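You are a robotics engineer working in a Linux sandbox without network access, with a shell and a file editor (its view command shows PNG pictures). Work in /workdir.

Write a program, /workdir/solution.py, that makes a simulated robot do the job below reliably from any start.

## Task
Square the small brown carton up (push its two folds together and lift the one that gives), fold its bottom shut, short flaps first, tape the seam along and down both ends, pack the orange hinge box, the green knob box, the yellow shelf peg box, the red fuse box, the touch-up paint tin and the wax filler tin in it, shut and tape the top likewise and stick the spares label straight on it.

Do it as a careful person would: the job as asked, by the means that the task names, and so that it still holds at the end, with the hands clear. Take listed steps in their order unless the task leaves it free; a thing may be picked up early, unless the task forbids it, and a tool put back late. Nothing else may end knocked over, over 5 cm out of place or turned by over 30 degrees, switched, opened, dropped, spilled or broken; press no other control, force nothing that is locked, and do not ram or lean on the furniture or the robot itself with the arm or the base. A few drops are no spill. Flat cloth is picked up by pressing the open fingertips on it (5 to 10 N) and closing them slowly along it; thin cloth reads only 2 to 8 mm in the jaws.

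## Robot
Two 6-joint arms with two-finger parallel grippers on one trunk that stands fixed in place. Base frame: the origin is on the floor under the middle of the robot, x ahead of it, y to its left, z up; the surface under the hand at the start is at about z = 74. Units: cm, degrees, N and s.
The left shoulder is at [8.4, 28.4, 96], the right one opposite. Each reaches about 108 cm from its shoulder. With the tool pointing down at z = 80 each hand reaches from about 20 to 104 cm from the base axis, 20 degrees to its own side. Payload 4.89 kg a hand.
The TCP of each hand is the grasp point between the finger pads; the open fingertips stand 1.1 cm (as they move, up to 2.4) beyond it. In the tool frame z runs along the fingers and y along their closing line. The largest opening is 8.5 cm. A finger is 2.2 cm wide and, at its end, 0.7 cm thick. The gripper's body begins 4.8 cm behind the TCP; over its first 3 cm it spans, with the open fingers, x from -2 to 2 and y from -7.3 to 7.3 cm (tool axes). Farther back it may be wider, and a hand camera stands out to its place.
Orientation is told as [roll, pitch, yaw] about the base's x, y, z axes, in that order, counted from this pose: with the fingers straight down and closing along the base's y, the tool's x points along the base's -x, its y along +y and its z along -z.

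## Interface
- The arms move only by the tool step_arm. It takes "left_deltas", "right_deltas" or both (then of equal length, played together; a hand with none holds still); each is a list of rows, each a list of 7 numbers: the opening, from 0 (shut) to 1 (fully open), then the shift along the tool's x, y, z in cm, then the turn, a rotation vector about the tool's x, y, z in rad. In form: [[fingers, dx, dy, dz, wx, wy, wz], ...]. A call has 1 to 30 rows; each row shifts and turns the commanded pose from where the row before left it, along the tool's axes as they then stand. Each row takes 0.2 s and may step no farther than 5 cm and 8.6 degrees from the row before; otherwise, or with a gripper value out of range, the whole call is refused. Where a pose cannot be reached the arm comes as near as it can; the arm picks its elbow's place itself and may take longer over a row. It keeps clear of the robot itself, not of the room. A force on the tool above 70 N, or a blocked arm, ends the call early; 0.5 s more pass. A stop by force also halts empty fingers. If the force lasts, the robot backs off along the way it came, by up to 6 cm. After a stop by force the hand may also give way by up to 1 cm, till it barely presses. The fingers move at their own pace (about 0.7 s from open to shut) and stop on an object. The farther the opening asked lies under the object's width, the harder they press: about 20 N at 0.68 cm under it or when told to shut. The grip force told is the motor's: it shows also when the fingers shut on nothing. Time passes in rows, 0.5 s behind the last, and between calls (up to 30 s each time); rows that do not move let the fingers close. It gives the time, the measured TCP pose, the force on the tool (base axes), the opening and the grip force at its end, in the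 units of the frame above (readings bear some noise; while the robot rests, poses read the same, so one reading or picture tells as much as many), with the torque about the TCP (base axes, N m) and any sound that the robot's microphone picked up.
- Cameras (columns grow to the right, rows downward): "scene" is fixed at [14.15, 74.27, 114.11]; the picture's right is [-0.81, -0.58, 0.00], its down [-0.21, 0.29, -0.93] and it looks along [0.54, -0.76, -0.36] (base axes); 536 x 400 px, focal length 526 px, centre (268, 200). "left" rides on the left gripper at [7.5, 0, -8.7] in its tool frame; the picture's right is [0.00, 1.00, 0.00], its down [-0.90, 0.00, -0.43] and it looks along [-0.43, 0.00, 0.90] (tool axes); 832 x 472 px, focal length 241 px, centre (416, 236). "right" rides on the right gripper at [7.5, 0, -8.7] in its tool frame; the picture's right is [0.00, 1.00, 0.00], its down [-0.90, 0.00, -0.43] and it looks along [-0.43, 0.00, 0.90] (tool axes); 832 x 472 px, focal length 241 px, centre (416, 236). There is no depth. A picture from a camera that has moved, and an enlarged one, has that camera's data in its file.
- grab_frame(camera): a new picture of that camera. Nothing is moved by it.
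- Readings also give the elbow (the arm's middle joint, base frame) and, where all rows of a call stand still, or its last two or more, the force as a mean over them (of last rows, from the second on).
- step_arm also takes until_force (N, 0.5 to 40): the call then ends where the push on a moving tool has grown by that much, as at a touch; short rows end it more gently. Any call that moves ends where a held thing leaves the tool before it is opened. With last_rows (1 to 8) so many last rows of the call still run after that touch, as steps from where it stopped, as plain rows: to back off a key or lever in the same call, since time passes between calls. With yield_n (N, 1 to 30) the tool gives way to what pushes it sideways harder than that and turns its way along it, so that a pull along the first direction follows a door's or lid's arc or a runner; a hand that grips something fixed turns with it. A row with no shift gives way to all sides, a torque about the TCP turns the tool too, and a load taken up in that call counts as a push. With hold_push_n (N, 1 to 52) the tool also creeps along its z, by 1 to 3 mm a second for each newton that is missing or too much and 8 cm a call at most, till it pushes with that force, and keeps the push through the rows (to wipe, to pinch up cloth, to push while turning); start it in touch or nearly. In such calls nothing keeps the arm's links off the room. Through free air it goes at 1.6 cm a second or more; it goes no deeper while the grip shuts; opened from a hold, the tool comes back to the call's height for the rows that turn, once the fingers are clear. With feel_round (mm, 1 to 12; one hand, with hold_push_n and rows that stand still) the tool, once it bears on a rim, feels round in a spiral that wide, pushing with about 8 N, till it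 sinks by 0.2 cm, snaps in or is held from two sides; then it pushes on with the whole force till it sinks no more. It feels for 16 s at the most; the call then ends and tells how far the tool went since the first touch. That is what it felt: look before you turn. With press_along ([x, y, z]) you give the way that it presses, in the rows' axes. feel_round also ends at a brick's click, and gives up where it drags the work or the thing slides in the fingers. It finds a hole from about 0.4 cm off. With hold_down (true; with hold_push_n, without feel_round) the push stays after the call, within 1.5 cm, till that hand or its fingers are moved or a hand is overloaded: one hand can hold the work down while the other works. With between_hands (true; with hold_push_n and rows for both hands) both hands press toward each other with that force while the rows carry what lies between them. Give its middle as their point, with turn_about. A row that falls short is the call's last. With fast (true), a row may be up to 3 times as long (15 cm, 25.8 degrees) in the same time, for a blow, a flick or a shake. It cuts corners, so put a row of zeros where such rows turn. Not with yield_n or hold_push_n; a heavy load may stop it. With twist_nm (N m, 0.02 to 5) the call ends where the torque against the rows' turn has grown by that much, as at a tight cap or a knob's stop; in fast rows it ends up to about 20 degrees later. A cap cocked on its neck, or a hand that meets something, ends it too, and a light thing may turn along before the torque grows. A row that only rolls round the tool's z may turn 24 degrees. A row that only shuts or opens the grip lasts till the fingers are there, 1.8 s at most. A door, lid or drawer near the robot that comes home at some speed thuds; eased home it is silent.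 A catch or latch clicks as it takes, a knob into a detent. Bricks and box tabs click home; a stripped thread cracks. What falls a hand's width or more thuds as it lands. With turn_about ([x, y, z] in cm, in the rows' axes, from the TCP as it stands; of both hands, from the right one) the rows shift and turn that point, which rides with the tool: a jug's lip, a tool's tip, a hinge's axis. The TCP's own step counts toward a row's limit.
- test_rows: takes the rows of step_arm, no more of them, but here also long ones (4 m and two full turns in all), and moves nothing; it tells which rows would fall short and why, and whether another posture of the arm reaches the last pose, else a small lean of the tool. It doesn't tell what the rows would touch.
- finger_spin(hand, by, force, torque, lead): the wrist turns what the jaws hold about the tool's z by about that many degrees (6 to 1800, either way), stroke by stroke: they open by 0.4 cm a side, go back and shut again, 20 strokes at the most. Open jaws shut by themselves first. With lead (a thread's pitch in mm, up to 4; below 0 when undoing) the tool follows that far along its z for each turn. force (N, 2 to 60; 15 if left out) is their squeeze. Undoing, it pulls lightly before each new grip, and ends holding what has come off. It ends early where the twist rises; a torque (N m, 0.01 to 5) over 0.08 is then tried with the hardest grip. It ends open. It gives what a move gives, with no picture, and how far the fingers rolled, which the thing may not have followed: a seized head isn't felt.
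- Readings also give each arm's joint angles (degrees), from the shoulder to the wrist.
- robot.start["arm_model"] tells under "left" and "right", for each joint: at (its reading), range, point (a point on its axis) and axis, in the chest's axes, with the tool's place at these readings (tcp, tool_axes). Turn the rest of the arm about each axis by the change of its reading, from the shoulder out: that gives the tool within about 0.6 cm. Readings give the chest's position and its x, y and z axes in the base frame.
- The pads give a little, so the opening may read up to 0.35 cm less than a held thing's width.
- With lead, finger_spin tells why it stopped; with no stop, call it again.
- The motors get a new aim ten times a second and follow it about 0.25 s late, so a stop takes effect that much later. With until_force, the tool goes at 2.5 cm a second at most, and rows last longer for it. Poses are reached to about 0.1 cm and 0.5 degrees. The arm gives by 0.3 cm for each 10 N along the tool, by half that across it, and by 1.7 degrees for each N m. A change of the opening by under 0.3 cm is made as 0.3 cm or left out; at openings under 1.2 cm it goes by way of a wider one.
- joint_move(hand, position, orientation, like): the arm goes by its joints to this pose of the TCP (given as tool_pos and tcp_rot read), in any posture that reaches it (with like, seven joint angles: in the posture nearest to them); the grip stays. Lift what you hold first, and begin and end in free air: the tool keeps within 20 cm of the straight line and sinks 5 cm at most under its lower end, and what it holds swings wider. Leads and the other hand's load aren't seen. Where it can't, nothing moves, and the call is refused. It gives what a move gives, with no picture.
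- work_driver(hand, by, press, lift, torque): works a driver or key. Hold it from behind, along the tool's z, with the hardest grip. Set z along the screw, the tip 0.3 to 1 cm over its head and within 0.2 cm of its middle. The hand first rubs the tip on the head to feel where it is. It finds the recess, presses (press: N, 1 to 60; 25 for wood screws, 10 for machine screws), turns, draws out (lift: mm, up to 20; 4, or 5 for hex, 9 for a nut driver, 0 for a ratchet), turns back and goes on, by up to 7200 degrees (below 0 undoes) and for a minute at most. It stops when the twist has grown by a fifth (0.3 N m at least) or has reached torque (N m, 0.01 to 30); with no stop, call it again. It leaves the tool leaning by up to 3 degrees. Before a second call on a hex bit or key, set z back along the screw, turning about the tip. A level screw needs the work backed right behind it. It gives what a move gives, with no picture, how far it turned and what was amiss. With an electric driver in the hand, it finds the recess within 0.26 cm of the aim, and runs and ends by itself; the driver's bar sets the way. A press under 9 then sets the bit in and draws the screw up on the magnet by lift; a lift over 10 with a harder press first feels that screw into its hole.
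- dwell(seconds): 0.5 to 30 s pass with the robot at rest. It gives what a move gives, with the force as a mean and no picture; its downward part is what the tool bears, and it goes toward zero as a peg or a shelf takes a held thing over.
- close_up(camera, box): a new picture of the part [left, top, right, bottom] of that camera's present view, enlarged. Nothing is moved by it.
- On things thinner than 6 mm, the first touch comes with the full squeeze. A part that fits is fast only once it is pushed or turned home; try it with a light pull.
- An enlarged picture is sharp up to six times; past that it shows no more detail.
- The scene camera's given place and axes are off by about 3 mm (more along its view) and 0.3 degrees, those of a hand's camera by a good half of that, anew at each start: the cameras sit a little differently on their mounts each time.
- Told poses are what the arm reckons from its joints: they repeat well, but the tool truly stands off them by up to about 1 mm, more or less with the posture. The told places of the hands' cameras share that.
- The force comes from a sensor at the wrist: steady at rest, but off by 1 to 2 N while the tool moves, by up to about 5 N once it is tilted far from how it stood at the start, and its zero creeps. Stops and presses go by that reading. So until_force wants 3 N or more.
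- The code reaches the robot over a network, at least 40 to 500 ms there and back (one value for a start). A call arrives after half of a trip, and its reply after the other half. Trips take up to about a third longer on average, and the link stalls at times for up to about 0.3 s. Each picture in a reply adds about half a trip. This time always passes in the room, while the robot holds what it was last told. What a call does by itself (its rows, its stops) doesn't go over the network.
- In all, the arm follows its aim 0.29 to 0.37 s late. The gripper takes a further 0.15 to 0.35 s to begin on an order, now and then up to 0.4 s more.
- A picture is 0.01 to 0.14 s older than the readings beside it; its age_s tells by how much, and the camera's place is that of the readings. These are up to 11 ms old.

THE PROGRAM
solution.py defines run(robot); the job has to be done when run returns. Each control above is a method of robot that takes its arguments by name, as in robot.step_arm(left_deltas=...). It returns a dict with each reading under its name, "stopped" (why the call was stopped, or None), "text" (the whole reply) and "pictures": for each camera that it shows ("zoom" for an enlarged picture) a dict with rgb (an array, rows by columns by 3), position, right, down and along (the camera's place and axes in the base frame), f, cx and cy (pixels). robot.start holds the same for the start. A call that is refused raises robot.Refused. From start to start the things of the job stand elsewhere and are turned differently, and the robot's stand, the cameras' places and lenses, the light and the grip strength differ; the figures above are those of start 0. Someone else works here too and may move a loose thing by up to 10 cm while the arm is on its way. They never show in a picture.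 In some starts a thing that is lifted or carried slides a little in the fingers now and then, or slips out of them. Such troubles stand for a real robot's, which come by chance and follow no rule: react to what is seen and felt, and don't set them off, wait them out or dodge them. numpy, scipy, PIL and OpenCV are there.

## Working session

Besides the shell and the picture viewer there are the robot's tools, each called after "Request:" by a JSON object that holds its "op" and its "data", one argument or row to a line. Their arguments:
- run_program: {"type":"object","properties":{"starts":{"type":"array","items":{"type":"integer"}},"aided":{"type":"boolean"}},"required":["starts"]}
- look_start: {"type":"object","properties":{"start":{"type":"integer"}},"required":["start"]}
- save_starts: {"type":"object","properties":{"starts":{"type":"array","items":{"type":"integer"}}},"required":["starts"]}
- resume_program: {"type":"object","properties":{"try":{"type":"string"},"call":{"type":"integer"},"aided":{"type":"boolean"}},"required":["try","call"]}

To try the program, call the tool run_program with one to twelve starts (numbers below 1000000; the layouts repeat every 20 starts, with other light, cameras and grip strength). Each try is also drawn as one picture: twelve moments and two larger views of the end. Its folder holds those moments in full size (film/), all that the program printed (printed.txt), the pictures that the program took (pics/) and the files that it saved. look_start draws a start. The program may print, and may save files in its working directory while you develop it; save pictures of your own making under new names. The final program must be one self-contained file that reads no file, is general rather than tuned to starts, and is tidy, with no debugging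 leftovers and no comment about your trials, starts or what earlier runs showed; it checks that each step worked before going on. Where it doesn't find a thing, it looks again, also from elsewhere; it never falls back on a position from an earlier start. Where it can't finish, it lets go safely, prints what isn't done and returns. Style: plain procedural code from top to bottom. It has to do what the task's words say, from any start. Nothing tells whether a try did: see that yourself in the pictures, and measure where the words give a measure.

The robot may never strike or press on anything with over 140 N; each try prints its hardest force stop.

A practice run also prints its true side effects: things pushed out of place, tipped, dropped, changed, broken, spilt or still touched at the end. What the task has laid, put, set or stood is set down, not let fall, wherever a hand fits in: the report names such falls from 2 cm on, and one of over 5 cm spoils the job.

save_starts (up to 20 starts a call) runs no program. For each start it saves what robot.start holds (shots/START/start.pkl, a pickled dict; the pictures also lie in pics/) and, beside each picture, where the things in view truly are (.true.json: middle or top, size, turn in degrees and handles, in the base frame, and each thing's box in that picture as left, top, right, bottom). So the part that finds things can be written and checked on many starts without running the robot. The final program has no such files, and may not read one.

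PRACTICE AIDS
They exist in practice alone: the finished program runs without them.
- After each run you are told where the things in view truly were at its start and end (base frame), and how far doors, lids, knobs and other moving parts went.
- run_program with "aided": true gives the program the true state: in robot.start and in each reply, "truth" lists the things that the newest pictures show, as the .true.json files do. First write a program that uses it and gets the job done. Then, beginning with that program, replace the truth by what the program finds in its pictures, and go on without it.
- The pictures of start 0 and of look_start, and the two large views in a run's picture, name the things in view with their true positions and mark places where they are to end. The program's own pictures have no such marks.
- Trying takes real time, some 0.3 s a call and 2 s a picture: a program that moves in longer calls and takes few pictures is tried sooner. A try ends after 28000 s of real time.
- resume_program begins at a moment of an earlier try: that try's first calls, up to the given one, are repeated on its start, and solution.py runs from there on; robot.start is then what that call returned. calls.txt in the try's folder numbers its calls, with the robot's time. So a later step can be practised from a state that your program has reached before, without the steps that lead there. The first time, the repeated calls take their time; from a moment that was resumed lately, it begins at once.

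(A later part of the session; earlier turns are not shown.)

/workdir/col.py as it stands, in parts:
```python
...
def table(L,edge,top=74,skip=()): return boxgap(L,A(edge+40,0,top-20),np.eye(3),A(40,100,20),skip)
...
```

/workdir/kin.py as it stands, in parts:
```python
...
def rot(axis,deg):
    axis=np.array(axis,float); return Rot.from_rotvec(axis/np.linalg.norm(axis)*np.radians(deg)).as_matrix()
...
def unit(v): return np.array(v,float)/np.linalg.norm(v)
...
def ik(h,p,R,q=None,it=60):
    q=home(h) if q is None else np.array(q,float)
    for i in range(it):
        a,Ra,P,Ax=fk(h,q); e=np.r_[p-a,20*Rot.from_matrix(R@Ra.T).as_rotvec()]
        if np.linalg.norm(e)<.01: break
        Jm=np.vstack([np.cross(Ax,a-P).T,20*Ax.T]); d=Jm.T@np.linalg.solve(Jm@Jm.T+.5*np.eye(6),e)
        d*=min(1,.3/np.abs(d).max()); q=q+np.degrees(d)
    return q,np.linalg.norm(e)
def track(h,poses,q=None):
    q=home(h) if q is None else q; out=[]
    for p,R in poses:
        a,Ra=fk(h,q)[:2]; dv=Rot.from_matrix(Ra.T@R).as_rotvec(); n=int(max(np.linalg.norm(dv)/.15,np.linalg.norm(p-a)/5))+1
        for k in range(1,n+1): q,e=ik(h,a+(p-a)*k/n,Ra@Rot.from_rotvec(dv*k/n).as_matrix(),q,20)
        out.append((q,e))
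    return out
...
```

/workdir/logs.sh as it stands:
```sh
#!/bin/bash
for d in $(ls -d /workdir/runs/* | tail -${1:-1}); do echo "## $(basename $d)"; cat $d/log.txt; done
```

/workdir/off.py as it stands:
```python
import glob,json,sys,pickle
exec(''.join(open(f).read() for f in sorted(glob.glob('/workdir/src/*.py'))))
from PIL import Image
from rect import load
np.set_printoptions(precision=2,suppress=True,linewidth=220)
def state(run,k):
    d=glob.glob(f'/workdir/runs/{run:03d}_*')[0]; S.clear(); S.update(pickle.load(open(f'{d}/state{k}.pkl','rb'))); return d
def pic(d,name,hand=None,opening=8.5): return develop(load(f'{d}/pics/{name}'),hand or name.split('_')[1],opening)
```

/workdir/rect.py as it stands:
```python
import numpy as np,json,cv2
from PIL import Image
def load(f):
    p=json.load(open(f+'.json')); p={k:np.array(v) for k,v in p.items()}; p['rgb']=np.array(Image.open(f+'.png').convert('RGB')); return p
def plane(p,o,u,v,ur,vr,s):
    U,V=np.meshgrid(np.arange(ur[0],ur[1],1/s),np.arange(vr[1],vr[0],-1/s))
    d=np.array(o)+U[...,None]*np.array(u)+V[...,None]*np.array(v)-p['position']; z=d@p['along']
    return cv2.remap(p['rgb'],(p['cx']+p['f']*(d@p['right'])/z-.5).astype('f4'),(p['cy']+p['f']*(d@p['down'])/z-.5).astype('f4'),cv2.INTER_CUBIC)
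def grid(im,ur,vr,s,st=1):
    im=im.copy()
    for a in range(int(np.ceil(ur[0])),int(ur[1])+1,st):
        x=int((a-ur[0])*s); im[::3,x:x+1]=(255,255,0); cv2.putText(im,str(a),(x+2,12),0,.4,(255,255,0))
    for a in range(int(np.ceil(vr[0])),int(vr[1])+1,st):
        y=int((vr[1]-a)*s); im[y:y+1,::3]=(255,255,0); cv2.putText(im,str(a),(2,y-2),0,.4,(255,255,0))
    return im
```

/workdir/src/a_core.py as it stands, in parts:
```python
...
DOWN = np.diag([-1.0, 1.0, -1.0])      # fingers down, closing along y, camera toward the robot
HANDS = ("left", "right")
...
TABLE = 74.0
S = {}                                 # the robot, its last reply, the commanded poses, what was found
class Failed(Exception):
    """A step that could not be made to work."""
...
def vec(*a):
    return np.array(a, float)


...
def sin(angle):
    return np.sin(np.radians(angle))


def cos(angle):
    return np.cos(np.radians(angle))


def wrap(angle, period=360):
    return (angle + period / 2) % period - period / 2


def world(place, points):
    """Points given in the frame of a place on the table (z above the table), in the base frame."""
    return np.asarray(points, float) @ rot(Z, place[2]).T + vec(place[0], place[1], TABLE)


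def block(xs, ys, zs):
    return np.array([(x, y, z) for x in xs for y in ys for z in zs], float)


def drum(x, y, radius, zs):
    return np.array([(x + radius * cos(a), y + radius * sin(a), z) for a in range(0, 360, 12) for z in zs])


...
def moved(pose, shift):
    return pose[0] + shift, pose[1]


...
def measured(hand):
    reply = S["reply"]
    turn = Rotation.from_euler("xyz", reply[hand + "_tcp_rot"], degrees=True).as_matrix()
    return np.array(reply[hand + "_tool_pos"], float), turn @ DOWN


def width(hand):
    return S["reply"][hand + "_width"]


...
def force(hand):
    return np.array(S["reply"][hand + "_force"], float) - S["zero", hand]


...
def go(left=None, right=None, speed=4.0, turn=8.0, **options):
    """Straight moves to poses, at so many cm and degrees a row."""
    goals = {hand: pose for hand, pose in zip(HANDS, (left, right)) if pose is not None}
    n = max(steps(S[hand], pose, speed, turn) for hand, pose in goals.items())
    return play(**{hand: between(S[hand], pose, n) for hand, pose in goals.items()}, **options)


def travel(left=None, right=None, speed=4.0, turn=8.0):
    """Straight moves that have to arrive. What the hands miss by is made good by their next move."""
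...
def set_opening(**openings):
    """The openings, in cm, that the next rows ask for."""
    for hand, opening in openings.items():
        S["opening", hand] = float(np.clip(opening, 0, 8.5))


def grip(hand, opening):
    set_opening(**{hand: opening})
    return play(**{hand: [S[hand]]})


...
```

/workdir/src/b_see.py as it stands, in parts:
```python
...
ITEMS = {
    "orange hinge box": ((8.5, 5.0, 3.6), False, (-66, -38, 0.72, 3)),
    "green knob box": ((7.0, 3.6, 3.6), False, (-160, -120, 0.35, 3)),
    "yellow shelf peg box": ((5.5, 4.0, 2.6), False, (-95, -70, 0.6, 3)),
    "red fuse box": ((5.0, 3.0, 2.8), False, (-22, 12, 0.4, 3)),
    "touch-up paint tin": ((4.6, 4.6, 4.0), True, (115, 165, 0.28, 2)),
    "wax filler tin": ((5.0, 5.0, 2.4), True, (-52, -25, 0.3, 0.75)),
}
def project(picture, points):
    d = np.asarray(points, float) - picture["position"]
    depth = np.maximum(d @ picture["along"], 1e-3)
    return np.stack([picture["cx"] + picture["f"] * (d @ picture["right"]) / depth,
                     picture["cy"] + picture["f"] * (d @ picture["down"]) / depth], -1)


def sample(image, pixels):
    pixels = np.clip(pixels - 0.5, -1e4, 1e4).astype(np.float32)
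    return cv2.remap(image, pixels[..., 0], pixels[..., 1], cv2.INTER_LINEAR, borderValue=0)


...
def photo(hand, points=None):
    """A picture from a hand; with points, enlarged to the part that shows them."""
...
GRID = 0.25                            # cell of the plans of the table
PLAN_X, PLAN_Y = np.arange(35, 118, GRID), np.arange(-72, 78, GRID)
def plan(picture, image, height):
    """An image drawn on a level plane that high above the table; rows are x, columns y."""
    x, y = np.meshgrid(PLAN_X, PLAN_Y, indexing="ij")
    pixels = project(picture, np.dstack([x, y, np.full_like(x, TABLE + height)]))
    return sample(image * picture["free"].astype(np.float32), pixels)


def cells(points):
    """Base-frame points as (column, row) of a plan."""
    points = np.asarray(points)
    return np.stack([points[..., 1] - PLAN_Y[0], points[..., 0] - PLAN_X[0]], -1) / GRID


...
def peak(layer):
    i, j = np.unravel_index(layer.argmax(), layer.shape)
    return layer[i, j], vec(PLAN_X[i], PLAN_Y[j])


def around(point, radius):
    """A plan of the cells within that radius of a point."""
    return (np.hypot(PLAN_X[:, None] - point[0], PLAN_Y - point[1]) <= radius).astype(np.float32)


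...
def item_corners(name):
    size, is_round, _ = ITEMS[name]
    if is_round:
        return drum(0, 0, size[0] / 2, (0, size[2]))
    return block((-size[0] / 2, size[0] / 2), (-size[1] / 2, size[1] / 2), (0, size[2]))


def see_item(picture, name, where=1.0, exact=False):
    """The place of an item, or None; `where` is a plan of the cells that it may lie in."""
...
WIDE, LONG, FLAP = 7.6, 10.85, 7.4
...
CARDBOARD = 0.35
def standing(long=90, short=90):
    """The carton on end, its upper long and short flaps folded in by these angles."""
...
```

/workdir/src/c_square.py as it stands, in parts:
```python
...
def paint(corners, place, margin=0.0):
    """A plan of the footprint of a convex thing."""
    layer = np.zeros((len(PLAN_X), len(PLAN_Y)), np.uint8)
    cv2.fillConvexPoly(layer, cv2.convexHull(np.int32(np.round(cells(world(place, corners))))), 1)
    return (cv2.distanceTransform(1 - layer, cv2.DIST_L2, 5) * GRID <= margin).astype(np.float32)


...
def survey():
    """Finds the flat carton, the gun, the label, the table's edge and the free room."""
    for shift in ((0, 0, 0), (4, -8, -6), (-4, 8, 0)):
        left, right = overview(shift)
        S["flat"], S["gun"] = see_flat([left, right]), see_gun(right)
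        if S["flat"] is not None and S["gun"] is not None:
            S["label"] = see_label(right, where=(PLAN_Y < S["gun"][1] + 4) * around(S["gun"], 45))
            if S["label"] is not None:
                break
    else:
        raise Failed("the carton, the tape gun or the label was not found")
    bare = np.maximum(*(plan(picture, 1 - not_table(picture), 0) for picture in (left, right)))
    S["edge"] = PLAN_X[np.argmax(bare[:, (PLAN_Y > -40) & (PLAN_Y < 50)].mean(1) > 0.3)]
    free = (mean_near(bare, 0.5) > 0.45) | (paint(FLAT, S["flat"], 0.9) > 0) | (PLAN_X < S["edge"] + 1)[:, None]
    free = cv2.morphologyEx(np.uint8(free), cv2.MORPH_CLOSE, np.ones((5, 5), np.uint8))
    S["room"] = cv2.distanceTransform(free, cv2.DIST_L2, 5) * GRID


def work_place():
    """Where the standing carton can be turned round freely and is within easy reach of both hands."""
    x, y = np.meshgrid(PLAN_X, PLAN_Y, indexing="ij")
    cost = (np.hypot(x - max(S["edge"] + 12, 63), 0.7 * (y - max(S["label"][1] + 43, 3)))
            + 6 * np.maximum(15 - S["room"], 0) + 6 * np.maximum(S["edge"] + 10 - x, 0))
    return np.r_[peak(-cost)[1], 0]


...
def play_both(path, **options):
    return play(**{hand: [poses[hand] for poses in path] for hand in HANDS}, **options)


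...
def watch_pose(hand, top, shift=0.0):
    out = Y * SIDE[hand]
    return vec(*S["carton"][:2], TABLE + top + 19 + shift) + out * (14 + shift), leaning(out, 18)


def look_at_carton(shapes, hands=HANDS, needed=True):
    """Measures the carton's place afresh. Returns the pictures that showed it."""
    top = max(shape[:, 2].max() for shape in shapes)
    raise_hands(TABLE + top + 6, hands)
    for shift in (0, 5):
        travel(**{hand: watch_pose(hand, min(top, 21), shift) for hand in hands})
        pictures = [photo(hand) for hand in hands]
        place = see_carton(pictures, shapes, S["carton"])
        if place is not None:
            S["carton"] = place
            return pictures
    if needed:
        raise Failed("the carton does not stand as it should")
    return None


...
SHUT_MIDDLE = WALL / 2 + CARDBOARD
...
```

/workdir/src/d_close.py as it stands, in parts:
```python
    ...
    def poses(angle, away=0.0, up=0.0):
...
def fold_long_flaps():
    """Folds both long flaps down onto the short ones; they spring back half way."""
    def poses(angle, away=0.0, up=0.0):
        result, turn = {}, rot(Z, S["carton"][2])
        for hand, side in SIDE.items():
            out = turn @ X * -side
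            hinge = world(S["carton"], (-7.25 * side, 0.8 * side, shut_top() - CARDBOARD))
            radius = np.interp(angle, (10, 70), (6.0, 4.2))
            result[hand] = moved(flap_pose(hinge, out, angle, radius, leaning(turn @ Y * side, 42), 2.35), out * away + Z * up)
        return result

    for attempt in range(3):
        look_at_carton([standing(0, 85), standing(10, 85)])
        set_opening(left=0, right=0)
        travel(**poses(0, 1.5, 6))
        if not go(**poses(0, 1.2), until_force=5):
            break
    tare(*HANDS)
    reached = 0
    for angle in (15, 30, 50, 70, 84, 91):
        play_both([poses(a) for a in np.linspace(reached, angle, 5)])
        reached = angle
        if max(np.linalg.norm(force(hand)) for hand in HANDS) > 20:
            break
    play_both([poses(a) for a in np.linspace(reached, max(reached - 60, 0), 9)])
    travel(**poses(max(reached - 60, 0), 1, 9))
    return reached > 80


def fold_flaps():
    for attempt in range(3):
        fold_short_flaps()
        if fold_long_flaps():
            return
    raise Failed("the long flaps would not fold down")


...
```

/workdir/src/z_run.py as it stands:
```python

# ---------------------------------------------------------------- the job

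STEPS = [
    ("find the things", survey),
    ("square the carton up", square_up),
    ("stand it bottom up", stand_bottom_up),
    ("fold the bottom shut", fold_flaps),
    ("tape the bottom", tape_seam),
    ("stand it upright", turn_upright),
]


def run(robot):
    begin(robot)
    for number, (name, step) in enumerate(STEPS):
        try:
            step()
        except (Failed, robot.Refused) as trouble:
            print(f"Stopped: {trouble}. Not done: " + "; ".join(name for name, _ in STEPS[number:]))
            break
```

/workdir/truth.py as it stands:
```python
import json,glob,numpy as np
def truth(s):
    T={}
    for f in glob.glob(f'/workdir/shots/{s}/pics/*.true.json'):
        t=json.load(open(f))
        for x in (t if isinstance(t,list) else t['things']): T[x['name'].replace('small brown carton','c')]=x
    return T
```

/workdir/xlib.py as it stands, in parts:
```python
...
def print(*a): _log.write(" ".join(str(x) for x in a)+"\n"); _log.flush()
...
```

```bash
cd /workdir && ./logs.sh 1 | cut -c1-150
```

```text
## 049_start0
== 3 x (call 52, clock 104, real 106) 
  #55 see_carton 62.63,-0.59,1.68 share 0.76 true c 55.4,-0.4,86.4 y-88.0 t90 lbf=81 rbf=90 fbf=0 bbf=0 lw=88 bw=92 rw=88
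    #58 l 55.0,1.5,99.4 F -4.6,0.8,-0.6 r 70.3,-2.8,99.3 F 4.2,-1.6,-1.0
8 lbf=81 rbf=90 fbf=10 bbf=9 lw=91 bw=89 rw=91 -92.0
    #61 l 55.5,1.6,99.2 F -5.7,2.2,-0.8 r 69.9,-2.9,99.3 F 6.1,-2.3,-1.1
14 lbf=81 rbf=90 fbf=15 bbf=13 lw=91 bw=89 rw=91 -92.0
    #63 l 55.8,1.6,99.1 F -6.7,2.3,-0.6 r 69.5,-2.9,99.1 F 6.4,-2.4,0.1
18 lbf=81 rbf=90 fbf=21 bbf=14 lw=91 bw=89 rw=91 -93.0
    #65 l 56.1,1.6,99.0 F -8.3,2.6,0.9 r 69.3,-2.9,99.1 F 7.7,-2.7,1.8
22 lbf=81 rbf=90 fbf=24 bbf=15 lw=91 bw=89 rw=91 -93.0
    #67 l 56.3,1.6,99.0 F -10.6,1.5,4.0 r 69.0,-2.9,99.0 F 10.6,-3.0,3.3
26 lbf=82 rbf=90 fbf=26 bbf=17 lw=91 bw=89 rw=91 -93.0
    #69 l 56.4,1.6,98.9 F -7.4,0.8,2.5 r 68.9,-3.0,99.0 F 7.9,-2.1,3.9
26 lbf=82 rbf=90 fbf=27 bbf=18 lw=90 bw=89 rw=90 -93.0
    #71 l 56.7,1.6,98.8 F -8.7,0.9,3.4 r 68.6,-3.0,98.9 F 8.7,-2.1,6.3
30 lbf=83 rbf=90 fbf=30 bbf=20 lw=90 bw=90 rw=90 -93.0
    #73 l 56.8,1.6,98.7 F -6.1,0.8,1.9 r 68.5,-2.9,98.9 F 5.4,-1.7,5.9
30 lbf=83 rbf=90 fbf=30 bbf=22 lw=90 bw=90 rw=90 -93.0
    #75 l 57.0,1.6,98.6 F -6.0,0.9,3.4 r 68.3,-2.9,98.8 F 5.6,-2.0,6.8
34 lbf=84 rbf=90 fbf=33 bbf=24 lw=90 bw=90 rw=90 -93.0
    #77 l 57.1,1.6,98.5 F -4.5,0.7,3.1 r 68.2,-2.9,98.7 F 4.4,-2.0,5.4
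34 lbf=84 rbf=90 fbf=34 bbf=25 lw=90 bw=90 rw=90 -93.0
    #79 l 57.3,1.6,98.4 F -3.9,0.2,3.3 r 67.9,-2.9,98.4 F 3.9,-0.6,5.9
38 lbf=85 rbf=90 fbf=36 bbf=29 lw=90 bw=90 rw=90 -93.0
    #81 l 57.6,1.6,98.1 F -4.0,-0.1,4.0 r 67.7,-2.9,98.2 F 4.3,-0.5,5.1
42 lbf=85 rbf=90 fbf=40 bbf=32 lw=90 bw=90 rw=90 -93.0
    #83 l 58.1,1.6,97.7 F -2.7,-1.1,6.6 r 67.2,-2.8,97.7 F 3.5,1.0,6.3
50 lbf=86 rbf=90 fbf=46 bbf=38 lw=90 bw=90 rw=90 -93.0
== end (call 84, clock 130, real 137) {'left': (49, 'j5', 83), 'right': (48, 'j5', 56)}
```

```bash
cd /workdir; grep -n -i "cam\|box\|grip" col.py | head; python3 - <<'E'
s=open('src/d_close.py').read()
old=s[s.index("    reached = 0\n"):s.index("def fold_flaps():")]
new='''    angle = 8
    for attempt in range(40):
        go(**poses(angle), speed=0.4)
        if max(np.linalg.norm(force(hand)) for hand in HANDS) < 8 + attempt / 3:
            angle += 7
        if angle > 44:
            play_both([poses(a) for a in np.linspace(angle, 91, 10)])
            angle = 91
            break
    play_both([poses(a) for a in np.linspace(angle, max(angle - 60, 0), 9)])
    travel(**poses(max(angle - 60, 0), 1, 9))
    return angle > 80


'''
s=s.replace(old,new).replace("(-7.25 * side, 0.8 * side,","(-7.25 * side, 0,")
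open('src/d_close.py','w').write(s)
from truth import truth
import numpy as np
edges=[45,55,60,55,50,60,50,46,50,50,45,60,45,60,50,60,55,50,50,50]
N=["wax filler tin","yellow shelf peg box","orange hinge box","green knob box","red fuse box","touch-up paint tin"]
for s in range(20):
    T=truth(s); print(s,edges[s],'|'.join(f"{T[n]['centre'][0]:.0f},{T[n]['centre'][1]:.0f},{T[n]['yaw']%180:.0f}" if n in T else '?' for n in N))
E
```

```text
12:    L+=[(A(7.5,0,-8.7),1.9,'cam')]+seg(A(7.5,0,-8.7),A(3.5,0,-13.5),.7,'cam')+[(A(-5,y,z),1.6,'box') for y in(-.6,.6) for z in(-9.3,-11.5)]
31:def boxgap(L,c,R,half,skip=()):
34:def table(L,edge,top=74,skip=()): return boxgap(L,A(edge+40,0,top-20),np.eye(3),A(40,100,20),skip)
0 45 61,16,25|61,37,142|86,25,108|52,38,174|51,25,172|73,24,48
1 55 91,36,44|90,6,47|60,30,127|81,37,162|68,19,166|79,17,168
2 60 98,40,23|94,7,164|90,25,29|75,38,37|77,24,104|86,35,106
3 55 97,32,23|85,33,66|73,18,17|68,29,82|64,18,13|84,16,160
4 50 88,44,15|62,30,25|63,45,64|73,48,154|90,21,51|90,36,128
5 60 67,45,143|101,29,142|103,41,70|87,50,77|88,40,60|88,21,104
6 50 81,59,90|80,44,107|65,51,40|88,31,20|67,36,170|56,44,84
7 46 86,36,40|83,-4,76|52,42,176|73,44,26|68,35,179|84,10,94
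8 50 61,36,28|73,32,74|84,30,176|72,41,36|78,19,141|92,40,67
9 50 76,36,65|55,26,24|60,41,79|89,31,136|74,26,44|74,43,12
10 45 72,58,25|66,40,44|54,41,161|76,40,154|82,22,40|82,15,179
11 60 99,17,88|80,38,142|69,30,115|88,36,78|98,28,36|89,22,140
12 45 62,31,149|76,36,139|58,44,56|79,26,110|66,22,33|82,10,86
13 60 90,46,11|93,21,167|92,56,167|78,39,155|93,30,114|66,32,132
14 50 88,56,39|68,39,5|93,40,60|75,46,102|89,22,97|81,38,38
15 60 77,36,141|92,35,86|77,59,129|85,45,113|99,44,85|94,56,7
16 55 82,53,58|63,48,18|64,60,153|80,40,65|93,20,149|68,38,176
17 50 84,36,53|80,46,13|59,35,45|56,51,120|72,28,151|80,58,41
18 50 55,32,23|58,49,80|67,50,87|76,36,131|66,38,173|86,33,158
19 50 62,35,156|81,33,8|60,45,130|79,45,121|71,37,51|85,22,31
```

```bash
cd /workdir && python3 - <<'E'
from off import *
out=[]
for run in('0','2','3','7'):
    d='runs/048_start'+run; S.clear(); S.update(pickle.load(open(d+'/state2.pkl','rb')))
    l,r=pic(d,'003_left'),pic(d,'004_right')
    im=np.dstack([plan(l,l['rgb'][...,k].astype('f4'),0) for k in range(3)]); im2=np.dstack([plan(r,r['rgb'][...,k].astype('f4'),0) for k in range(3)])
    im=np.where((im.sum(2,keepdims=True)==0)|(PLAN_Y<0)[None,:,None]&(im2.sum(2,keepdims=True)>0),im2,im); im[...,0]+=60*(S['room']==0)
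    out.append(np.uint8(im.clip(0,255))[::-1,::-1])
Image.fromarray(np.vstack([np.hstack(out[:2]),np.hstack(out[2:])])).save('v/a.png')
E
```

```text
(no output)
```

View /workdir/v/a.png

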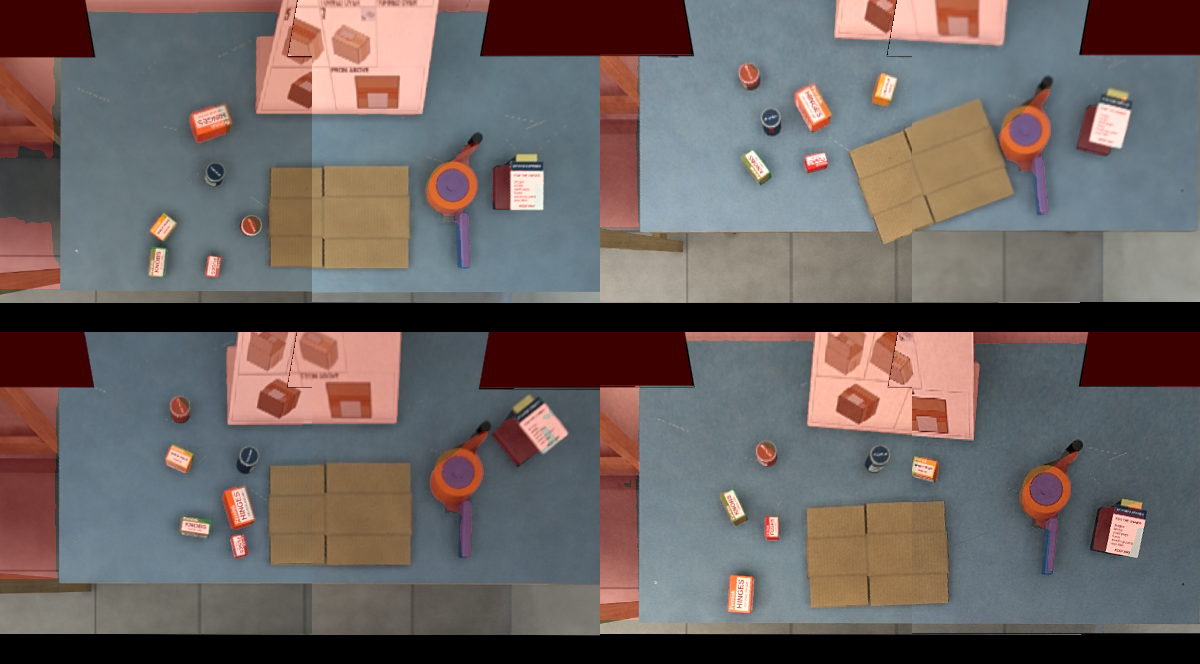

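```bash
cd /workdir && cat > reach2.py <<'E'
from kin import *
def leaning(out, lean, up=Z):
    z = -(up * np.cos(np.radians(lean)) + out * np.sin(np.radians(lean))); x = unit(out - z * (z @ out)); return np.column_stack([x, np.cross(z, x), z])
print(np.array(M['left']['point']),np.array(M['left']['axis']))
rng=np.random.default_rng(0); rows=[]
for i in range(250):
    y=rng.uniform(-5,60); az=rng.uniform(60,300); lean=rng.choice([0,25,-15]); z=rng.choice([77,89])
    R=leaning(rot(Z,az)@X,lean); q=track('left',[(A(65,y,z),R)])[0][0]
    for x in np.arange(66,125,1.):
        q,e=ik('left',A(x,y,z),R,q,15)
        if e>.1 or q[2]<12: break
    rows.append((*(A(x-1,y,z)-24.2*R[:,2]),*R[:,2]))
rows=np.array(rows)
from scipy.optimize import least_squares
f=lambda p:np.linalg.norm(rows[:,:3]+p[4]*rows[:,3:]-p[:3],axis=1)-p[3]
r=least_squares(f,[6,42,96,92,0]); print(r.x,r.fun.std(),r.fun.min(),r.fun.max())
f2=lambda p:f(np.r_[p[0],p[1],96,p[2],p[3]]); r=least_squares(f2,[6,42,92,0]); print(r.x,r.fun.std(),r.fun.min(),r.fun.max())
E
python3 reach2.py
```

```text
[[ 6.  42.   0. ]
 [ 8.4 28.4  0. ]
 [ 8.4 28.4  0. ]
 [ 1.1 40.4 42.2]
 [39.  47.  34.8]
 [41.2 34.5 34.8]
 [51.  36.2 24.8]] [[ 0.   0.  -1. ]
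 [-0.2  1.   0. ]
 [ 0.   0.   0. ]
 [-0.2  1.   0. ]
 [ 0.2 -1.   0. ]
 [ 1.   0.2 -0. ]
 [ 0.  -0.   1. ]]
[ 7.7 41.6 95.2 89.9 -0.3] 0.41291039058695644 -1.1046466245696962 0.794564656087303
[ 8.1 41.6 89.4 -0.4] 0.41580932375730206 -1.087536791652127 0.738716133540791
```

```bash
cd /workdir && cat > src/e_pack.py <<'E'


# ---------------------------------------------------------------- packing

# For each item in turn: its place along the seam, the item it rests on, and the hand's way of setting it down:
# the side of its camera, its lean to that side, and its tilt toward a long wall (the knuckles stay in the middle).
# The middle of the carton is filled highest, since the short flaps have to swing down at the ends.
PACKING = {
    "wax filler tin": (7.3, None, -1, 25, 0),
    "yellow shelf peg box": (-7.3, None, 1, 25, 0),
    "orange hinge box": (-0.2, None, 1, 0, -17),
    "green knob box": (0, None, 1, 0, 17),
    "red fuse box": (0, "green knob box", 1, 0, 19),
    "touch-up paint tin": (0, "orange hinge box", 1, 0, -19),
}
FLOOR = 2 * CARDBOARD
KNUCKLES = 8.2                         # behind the TCP
SHOULDER = vec(8, 41.6, 95.5)          # the left wrist reaches 88 cm from here
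ITEM_VIEWS = [(70, 32, 122), (78, 12, 116), (78, 50, 114), (60, 44, 116), (66, -4, 122)]


def hand_outline(opening):
    """Points on the gripper, in the tool frame."""
    y = opening / 2
    return np.vstack([block((-1.1, 0, 1.1), (-y - 0.7, y + 0.7), (2,)), block((-1.1, 1.1), (-y - 1.3, y + 1.3), (-1,)),
                      block((-1.9, 1.9), (-7.2, 7.2), (-5.5, -9)), block((9.4,), (-2.2, 2.2), (-7.3, -10.5)),
                      block((-6.6,), (-2, 2), (-8, -13)), drum(0, 0, 5.5, (-17,))])


def wrist_offset(pose):
    return pose[0] - 24.4 * pose[1][:, 2] - SHOULDER


def within_reach(pose):
    offset = wrist_offset(pose)
    most = np.sqrt(87.5 ** 2 - offset[2] ** 2)
    return moved(pose, np.r_[offset[:2], 0] * min(most / np.hypot(*offset[:2]) - 1, 0))


def azimuth(R):
    return np.degrees(np.arctan2(R[1, 0], R[0, 0])) % 360


def fly(point, R):
    """Takes the left hand over everything to above a point. Its camera swings round on the robot's side."""
    height = TABLE + 26
    if S["left"][0][2] < height - 1:
        travel(left=within_reach((np.r_[S["left"][0][:2], height], S["left"][1])), speed=3)
    goal = within_reach((np.r_[point[:2], max(point[2], height)], R))
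    a, b = azimuth(S["left"][1]), azimuth(R)
    if abs(a - b) > 130:
        travel(left=within_reach(((S["left"][0] + goal[0]) / 2, leaning(rot(Z, (a + b) / 2) @ X, 10))))
    travel(left=goal)


def item_photo():
    """A picture from the left hand with the carton, the gun and the label blanked out."""
    picture = photo("left")
    gun = block((-7, 26), (-5, 9), (0, 6))
    for place, corners in ((S["carton"], standing(0, 0) * 1.05), (S["gun"], gun), (S["label"], block((-7, 9), (-6, 6), (0, 8)))):
        points = world(place, corners)
        if ((points - picture["position"]) @ picture["along"]).min() > 1:
            hidden = np.zeros(picture["free"].shape, np.uint8)
            cv2.fillConvexPoly(hidden, cv2.convexHull(np.int32(np.clip(project(picture, points), -1e4, 1e4))), 1)
            picture["free"] &= hidden == 0
    return picture


def find_items(names):
    """Looks over the table, from one place after the other, until these items are found."""
    set_opening(left=8.5)
    for name in names:
        S["items"].pop(name, None)
    for view in ITEM_VIEWS:
        fly(vec(*view), rot(Y, -8) @ DOWN)
        picture = item_photo()
        for name in names:
            if name not in S["items"]:
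                place = see_item(picture, name, (S["backdrop"] > 1.5) * (PLAN_Y > S["gun"][1]), exact=True)
                if place is not None:
                    S["items"][name] = place
        if all(name in S["items"] for name in names):
            return


def item_room(name):
    """A plan of the distance to the other items on the table."""
    taken = sum((paint(item_corners(other), place) for other, place in S["items"].items() if other != name), paint(standing(0, 0), S["carton"]))
    return cv2.distanceTransform(np.uint8(taken == 0), cv2.DIST_L2, 5) * GRID


def grasp_pose(name, place, R, span):
    """The hand's pose to take an item where it is `span` wide."""
    height = ITEMS[name][0][2]
    tip = max(0.55 + 1.1 * abs(R[2, 0]) + (span / 2 + 1.2) * abs(R[2, 1]), height - 2.2)
    middle = (tip + height) / 2
    beyond = np.sqrt(5.7 ** 2 - (span / 2 - 0.5) ** 2) - 3.25
    return world(place, (0, 0, middle)) + R[:, 2] * ((tip - middle) / R[2, 2] - beyond), R


def choose_grasp(name):
    """The best way to take an item: (orientation relative to the item, span, whether it suits the packing)."""
    size, is_round, _ = ITEMS[name]
    place, lean, room = S["items"][name], PACKING[name][3], item_room(name)
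    ways = []
    for angle in range(0, 360, 15 if is_round else 90):
        span = size[1] if angle % 180 == 0 else size[0]
        out = rot(Z, place[2] + angle) @ X
        if span < 7.5 and out[0] < 0.7:
            if span < 6:
                ways.append((leaning(out, lean), span, True, 0.3 * out[0] - 0.5 * span * (lean > 0) + 0.5 * span * (lean == 0)))
            for side in range(0, 360, 45):
                R = rot(rot(Z, side) @ X, 22) @ leaning(out, 0)
                ways.append((R, span, False, 7 + 0.3 * out[0] + 12 * abs(R[2, 1]) * span / size[2] / 2))

    def cost(way):
        pose = grasp_pose(name, place, *way[:2])
        points = pose[0] + hand_outline(min(way[1] + 2.2, 8.5)) @ pose[1].T
        local = (points - world(S["carton"], (0, 0, 0))) @ rot(Z, S["carton"][2])
        carton = (np.abs(local[:, :2]) - (WIDE, LONG)).max(1)[local[:, 2] < 19].min()
        items = sample(room, cells(points[local[:, 2] < 4.6])[None] + 0.5)
        backdrop = sample(S["backdrop"], cells(points)[None] + 0.5).min()
        return (way[3] + 20 * max(1.0 - carton, 0) + 12 * max(0.5 - items.min(), 0) + 10 * (items == 0).mean()
                + 10 * max(1.2 - backdrop, 0) + 30 * max(np.linalg.norm(wrist_offset(moved(pose, Z * 9))) - 88.5, 0))

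    return min(ways, key=cost)[:3]


def take_item(name):
    """Picks an item up. Returns where its foot is in the tool frame, its span and whether the hold suits the packing."""
    for attempt in range(6):
        if name not in S["items"]:
            find_items([name])
            if name not in S["items"]:
                break
        guess = S["items"][name]
        R, span, suits = choose_grasp(name)
        above = moved(grasp_pose(name, guess, R, span), Z * 9)
        set_opening(left=span + 2.2)
        fly(*above)
        travel(left=above)
        place = see_item(item_photo(), name, around(guess, 13), exact=attempt < 3)
        if place is None:
            del S["items"][name]
            continue
        S["items"][name] = place
        turned = 0 if ITEMS[name][1] else wrap(place[2] - guess[2], 180)
        if np.linalg.norm(place[:2] - guess[:2]) > 1.2 or abs(turned) > 12:
            continue
        pose = grasp_pose(name, place, rot(Z, turned) @ R, span)
        travel(left=moved(pose, Z * 4))
        if go(left=pose, speed=1, until_force=5) and S["left"][0][2] > pose[0][2] + 0.4:
            continue
        grip("left", 0)
        if abs(width("left") - span + 0.1) < 0.45:
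            foot = pose[1].T @ (world(place, (0, 0, 0)) - measured("left")[0]) * vec(1, 0, 1)
            travel(left=moved(pose, Z * 6), speed=1.5)
            del S["items"][name]
            return foot, span, suits
        grip("left", span + 2.2)
    raise Failed(f"the {name} could not be picked up")


def holds(span):
    return width("left") > span - 0.8


def lower(pose):
    """Lowers the held item until it is borne. Tells how far above that pose this was."""
    if not go(left=moved(pose, Z * 1.5), speed=1.5, until_force=7):
        go(left=moved(pose, -Z * 0.8), speed=0.2, until_force=3.5)
    return S["left"][0][2] - pose[0][2]


def bring_nearer(name, foot, span):
    """Sets an item down at a roomy place in easy reach, turned so that it can be taken as the packing needs."""
    x, y = np.meshgrid(PLAN_X, PLAN_Y, indexing="ij")
    score = (np.minimum(item_room(name), 10) + 0.5 * np.minimum(S["backdrop"], 12) - 0.05 * np.hypot(x - S["edge"] - 18, y - 35)
             - 2 * np.maximum(S["carton"][1] + 23 - y, 0) - 2 * np.maximum(S["edge"] + 7 - x, 0) - 2 * np.maximum(x - 88, 0))
    spot, heading = peak(score)[1], 90 * (span != ITEMS[name][0][1])
    R = rot(Z, np.clip(azimuth(S["left"][1]), 100, 260) - azimuth(S["left"][1])) @ S["left"][1]
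    pose = np.r_[spot, TABLE] - R @ foot, R
    fly(*pose)
    if holds(span):
        travel(left=moved(pose, Z * 5))
        lower(pose)
        grip("left", span + 2)
        S["items"][name] = np.r_[spot, np.degrees(np.arctan2(R[1, 1], R[0, 1])) + 90 + heading]


def put_in(name, foot, span):
    """Sets the held item down in the carton. False if it slipped away before it got there."""
    along, base, side, lean, tilt = PACKING[name]
    height = FLOOR + (ITEMS[base][0][2] if base else 0) + span / 2 * sin(abs(tilt))
    R = rot(Y, -tilt) @ leaning(Y * side, lean)
    tcp = vec(KNUCKLES * sin(tilt), along, height) - R @ foot * vec(0, 1, 1)
    for attempt in range(3):
        look_at_carton([standing(0, 0)], ["right"], shift=8)
        pose = world(S["carton"], tcp), rot(Z, S["carton"][2]) @ R
        fly(*pose)
        if not holds(span):
            return False
        early = lower(pose)
        if early < 1.2 or not holds(span) or attempt == 2 and early < 3:
            grip("left", span + 0.7)
            travel(left=moved(S["left"], -pose[1][:, 2] * 0.8 + Z * 1.5), speed=1)
            travel(left=moved(pose, Z * (TABLE + 26 - pose[0][2])), speed=2.5)
            return True
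        fly(pose[0] + Y * 20, pose[1])
    raise Failed(f"the {name} would not go into the carton")


def pack():
    look_at_carton([standing(0, 0)])
    travel(right=watch_pose("right", 18, 8))
    S["items"] = {}
    find_items(ITEMS)
    for name in PACKING:
        for attempt in range(5):
            foot, span, suits = take_item(name)
            if not suits:
                bring_nearer(name, foot, span)
            elif put_in(name, foot, span):
                break
        else:
            raise Failed(f"the {name} could not be packed")
E
python3 - <<'E'
s=open('/workdir/src/c_square.py').read()
s=s.replace('''    S["room"] = cv2.distanceTransform(free, cv2.DIST_L2, 5) * GRID
''','''    S["room"] = cv2.distanceTransform(free, cv2.DIST_L2, 5) * GRID
    large = cv2.morphologyEx(1 - free, cv2.MORPH_OPEN, cv2.getStructuringElement(cv2.MORPH_ELLIPSE, (53, 53)))
    seen = sum(plan(picture, picture["free"], 0) for picture in (left, right)) > 0
    S["backdrop"] = cv2.distanceTransform(1 - large * seen, cv2.DIST_L2, 5) * GRID
''')
s=s.replace('''def look_at_carton(shapes, hands=HANDS, needed=True):''','''def look_at_carton(shapes, hands=HANDS, needed=True, shift=0):''')
s=s.replace('''    for shift in (0, 5):
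        travel(**{hand: watch_pose(hand, min(top, 21), shift) for hand in hands})''','''    for farther in (0, 5):
        travel(**{hand: watch_pose(hand, min(top, 21), shift + farther) for hand in hands})''')
open('/workdir/src/c_square.py','w').write(s)
s=open('/workdir/src/z_run.py').read()
s=s.replace('''    ("stand it upright", turn_upright),
''','''    ("stand it upright", turn_upright),
    ("pack it", pack),
    ("fold the top shut", fold_flaps),
    ("tape the top", tape_seam),
''')
open('/workdir/src/z_run.py','w').write(s)
E
cat > plan_test.py <<'E'
from off import *
from truth import truth
edges=[45,55,60,55,50,60,50,46,50,50,45,60,45,60,50,60,55,50,50,50]
x,y=np.meshgrid(PLAN_X,PLAN_Y,indexing='ij')
for s in range(20):
    T=truth(s); S.clear(); S['edge']=edges[s]; S['middle']=SHUT_MIDDLE
    S['items']={n:vec(*T[n]['centre'][:2],T[n]['yaw']) for n in ITEMS}; S['label']=vec(*T['spares label']['centre'][:2],0) if 'spares label' in T else vec(70,-45,0)
    taken=sum(paint(item_corners(n),p,.5) for n,p in S['items'].items()); S['room']=cv2.distanceTransform(np.uint8(taken==0),cv2.DIST_L2,5)*GRID
    S['backdrop']=cv2.distanceTransform(np.uint8(~((x>edges[s]+44)&(abs(y)<20))),cv2.DIST_L2,5)*GRID
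    S['carton']=work_place(); out=[]
    for n in PACKING:
        R,span,ok=choose_grasp(n); out.append(f"{n[:3]} {span} az{azimuth(R):.0f}"+('' if ok else f' FETCH side{np.degrees(np.arcsin(R[2,1])):.0f}')); del S['items'][n]
    print(s,S['carton'][:2],'|'.join(out))
E
python3 plan_test.py
```

```text
0 [63.25 -2.25] wax 5.0 az145|yel 4.0 az142|ora 5.0 az109 FETCH side-7|gre 3.6 az174|red 3.0 az172|tou 4.6 az183
1 [67.  2.] wax 5.0 az179|yel 5.5 az137|ora 5.0 az127|gre 3.6 az162|red 5.0 az75 FETCH side5|tou 4.6 az183
2 [72.  3.] wax 5.0 az173|yel 4.0 az164|ora 5.0 az209|gre 3.6 az217|red 3.0 az104|tou 4.6 az181
3 [67.   -0.25] wax 5.0 az173|yel 5.5 az156|ora 5.0 az198 FETCH side6|gre 3.6 az262|red 5.0 az104 FETCH side-5|tou 4.6 az175
4 [63.   3.5] wax 5.0 az180|yel 5.5 az115|ora 5.0 az244|gre 3.6 az154|red 5.0 az141 FETCH side-2|tou 4.6 az173
5 [72.  3.] wax 5.0 az173|yel 4.0 az142|ora 5.0 az251 FETCH side-21|gre 3.6 az257|red 3.0 az240|tou 4.6 az179
6 [63.  12.5] wax 5.0 az180|yel 5.5 az197|ora 5.0 az220|gre 3.6 az200|red 3.0 az170|tou 4.6 az174
7 [63.  3.] wax 5.0 az175|yel 4.0 az258 FETCH side-11|ora 5.0 az176|gre 3.6 az206|red 3.0 az179|tou 4.6 az139 FETCH side-1
8 [63.  3.] wax 5.0 az178|yel 5.5 az164|ora 5.0 az176|gre 3.6 az216|red 3.0 az141|tou 4.6 az187
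9 [63.   3.5] wax 5.0 az200|yel 5.5 az114|ora 5.0 az259|gre 3.6 az136|red 3.0 az224|tou 4.6 az177
10 [63.  5.] wax 5.0 az175|yel 5.5 az134|ora 5.0 az161|gre 3.6 az154|red 5.0 az130|tou 4.6 az224
11 [72.  3.] wax 5.0 az178|yel 5.5 az232|ora 5.0 az115|gre 3.6 az258|red 3.0 az215 FETCH side3|tou 4.6 az185
12 [63.  3.] wax 5.0 az179|yel 5.5 az229|ora 5.0 az236|gre 3.6 az110|red 3.0 az213|tou 4.6 az221
13 [72.   9.5] wax 5.0 az176|yel 4.0 az167|ora 5.0 az167|gre 3.6 az155|red 3.0 az114|tou 4.6 az177
14 [63.   12.25] wax 5.0 az174|yel 5.5 az95|ora 5.0 az240|gre 3.6 az102|red 5.0 az188 FETCH side-3|tou 4.6 az173
15 [72.   8.5] wax 5.0 az186|yel 5.5 az176|ora 5.0 az129|gre 3.6 az113|red 5.0 az175 FETCH side2|tou 4.6 az187
16 [67. 14.] wax 5.0 az178|yel 5.5 az108|ora 5.0 az153|gre 3.6 az245|red 3.0 az150 FETCH side-5|tou 4.6 az176
17 [63.  7.] wax 5.0 az173|yel 5.5 az103|ora 5.0 az225|gre 3.6 az120|red 3.0 az151|tou 4.6 az176
18 [63.   12.25] wax 5.0 az173|yel 5.5 az170|ora 5.0 az267|gre 3.6 az131|red 3.0 az173|tou 4.6 az173
19 [63.   8.5] wax 5.0 az186|yel 5.5 az98|ora 5.0 az130|gre 3.6 az121|red 3.0 az231|tou 4.6 az181
```

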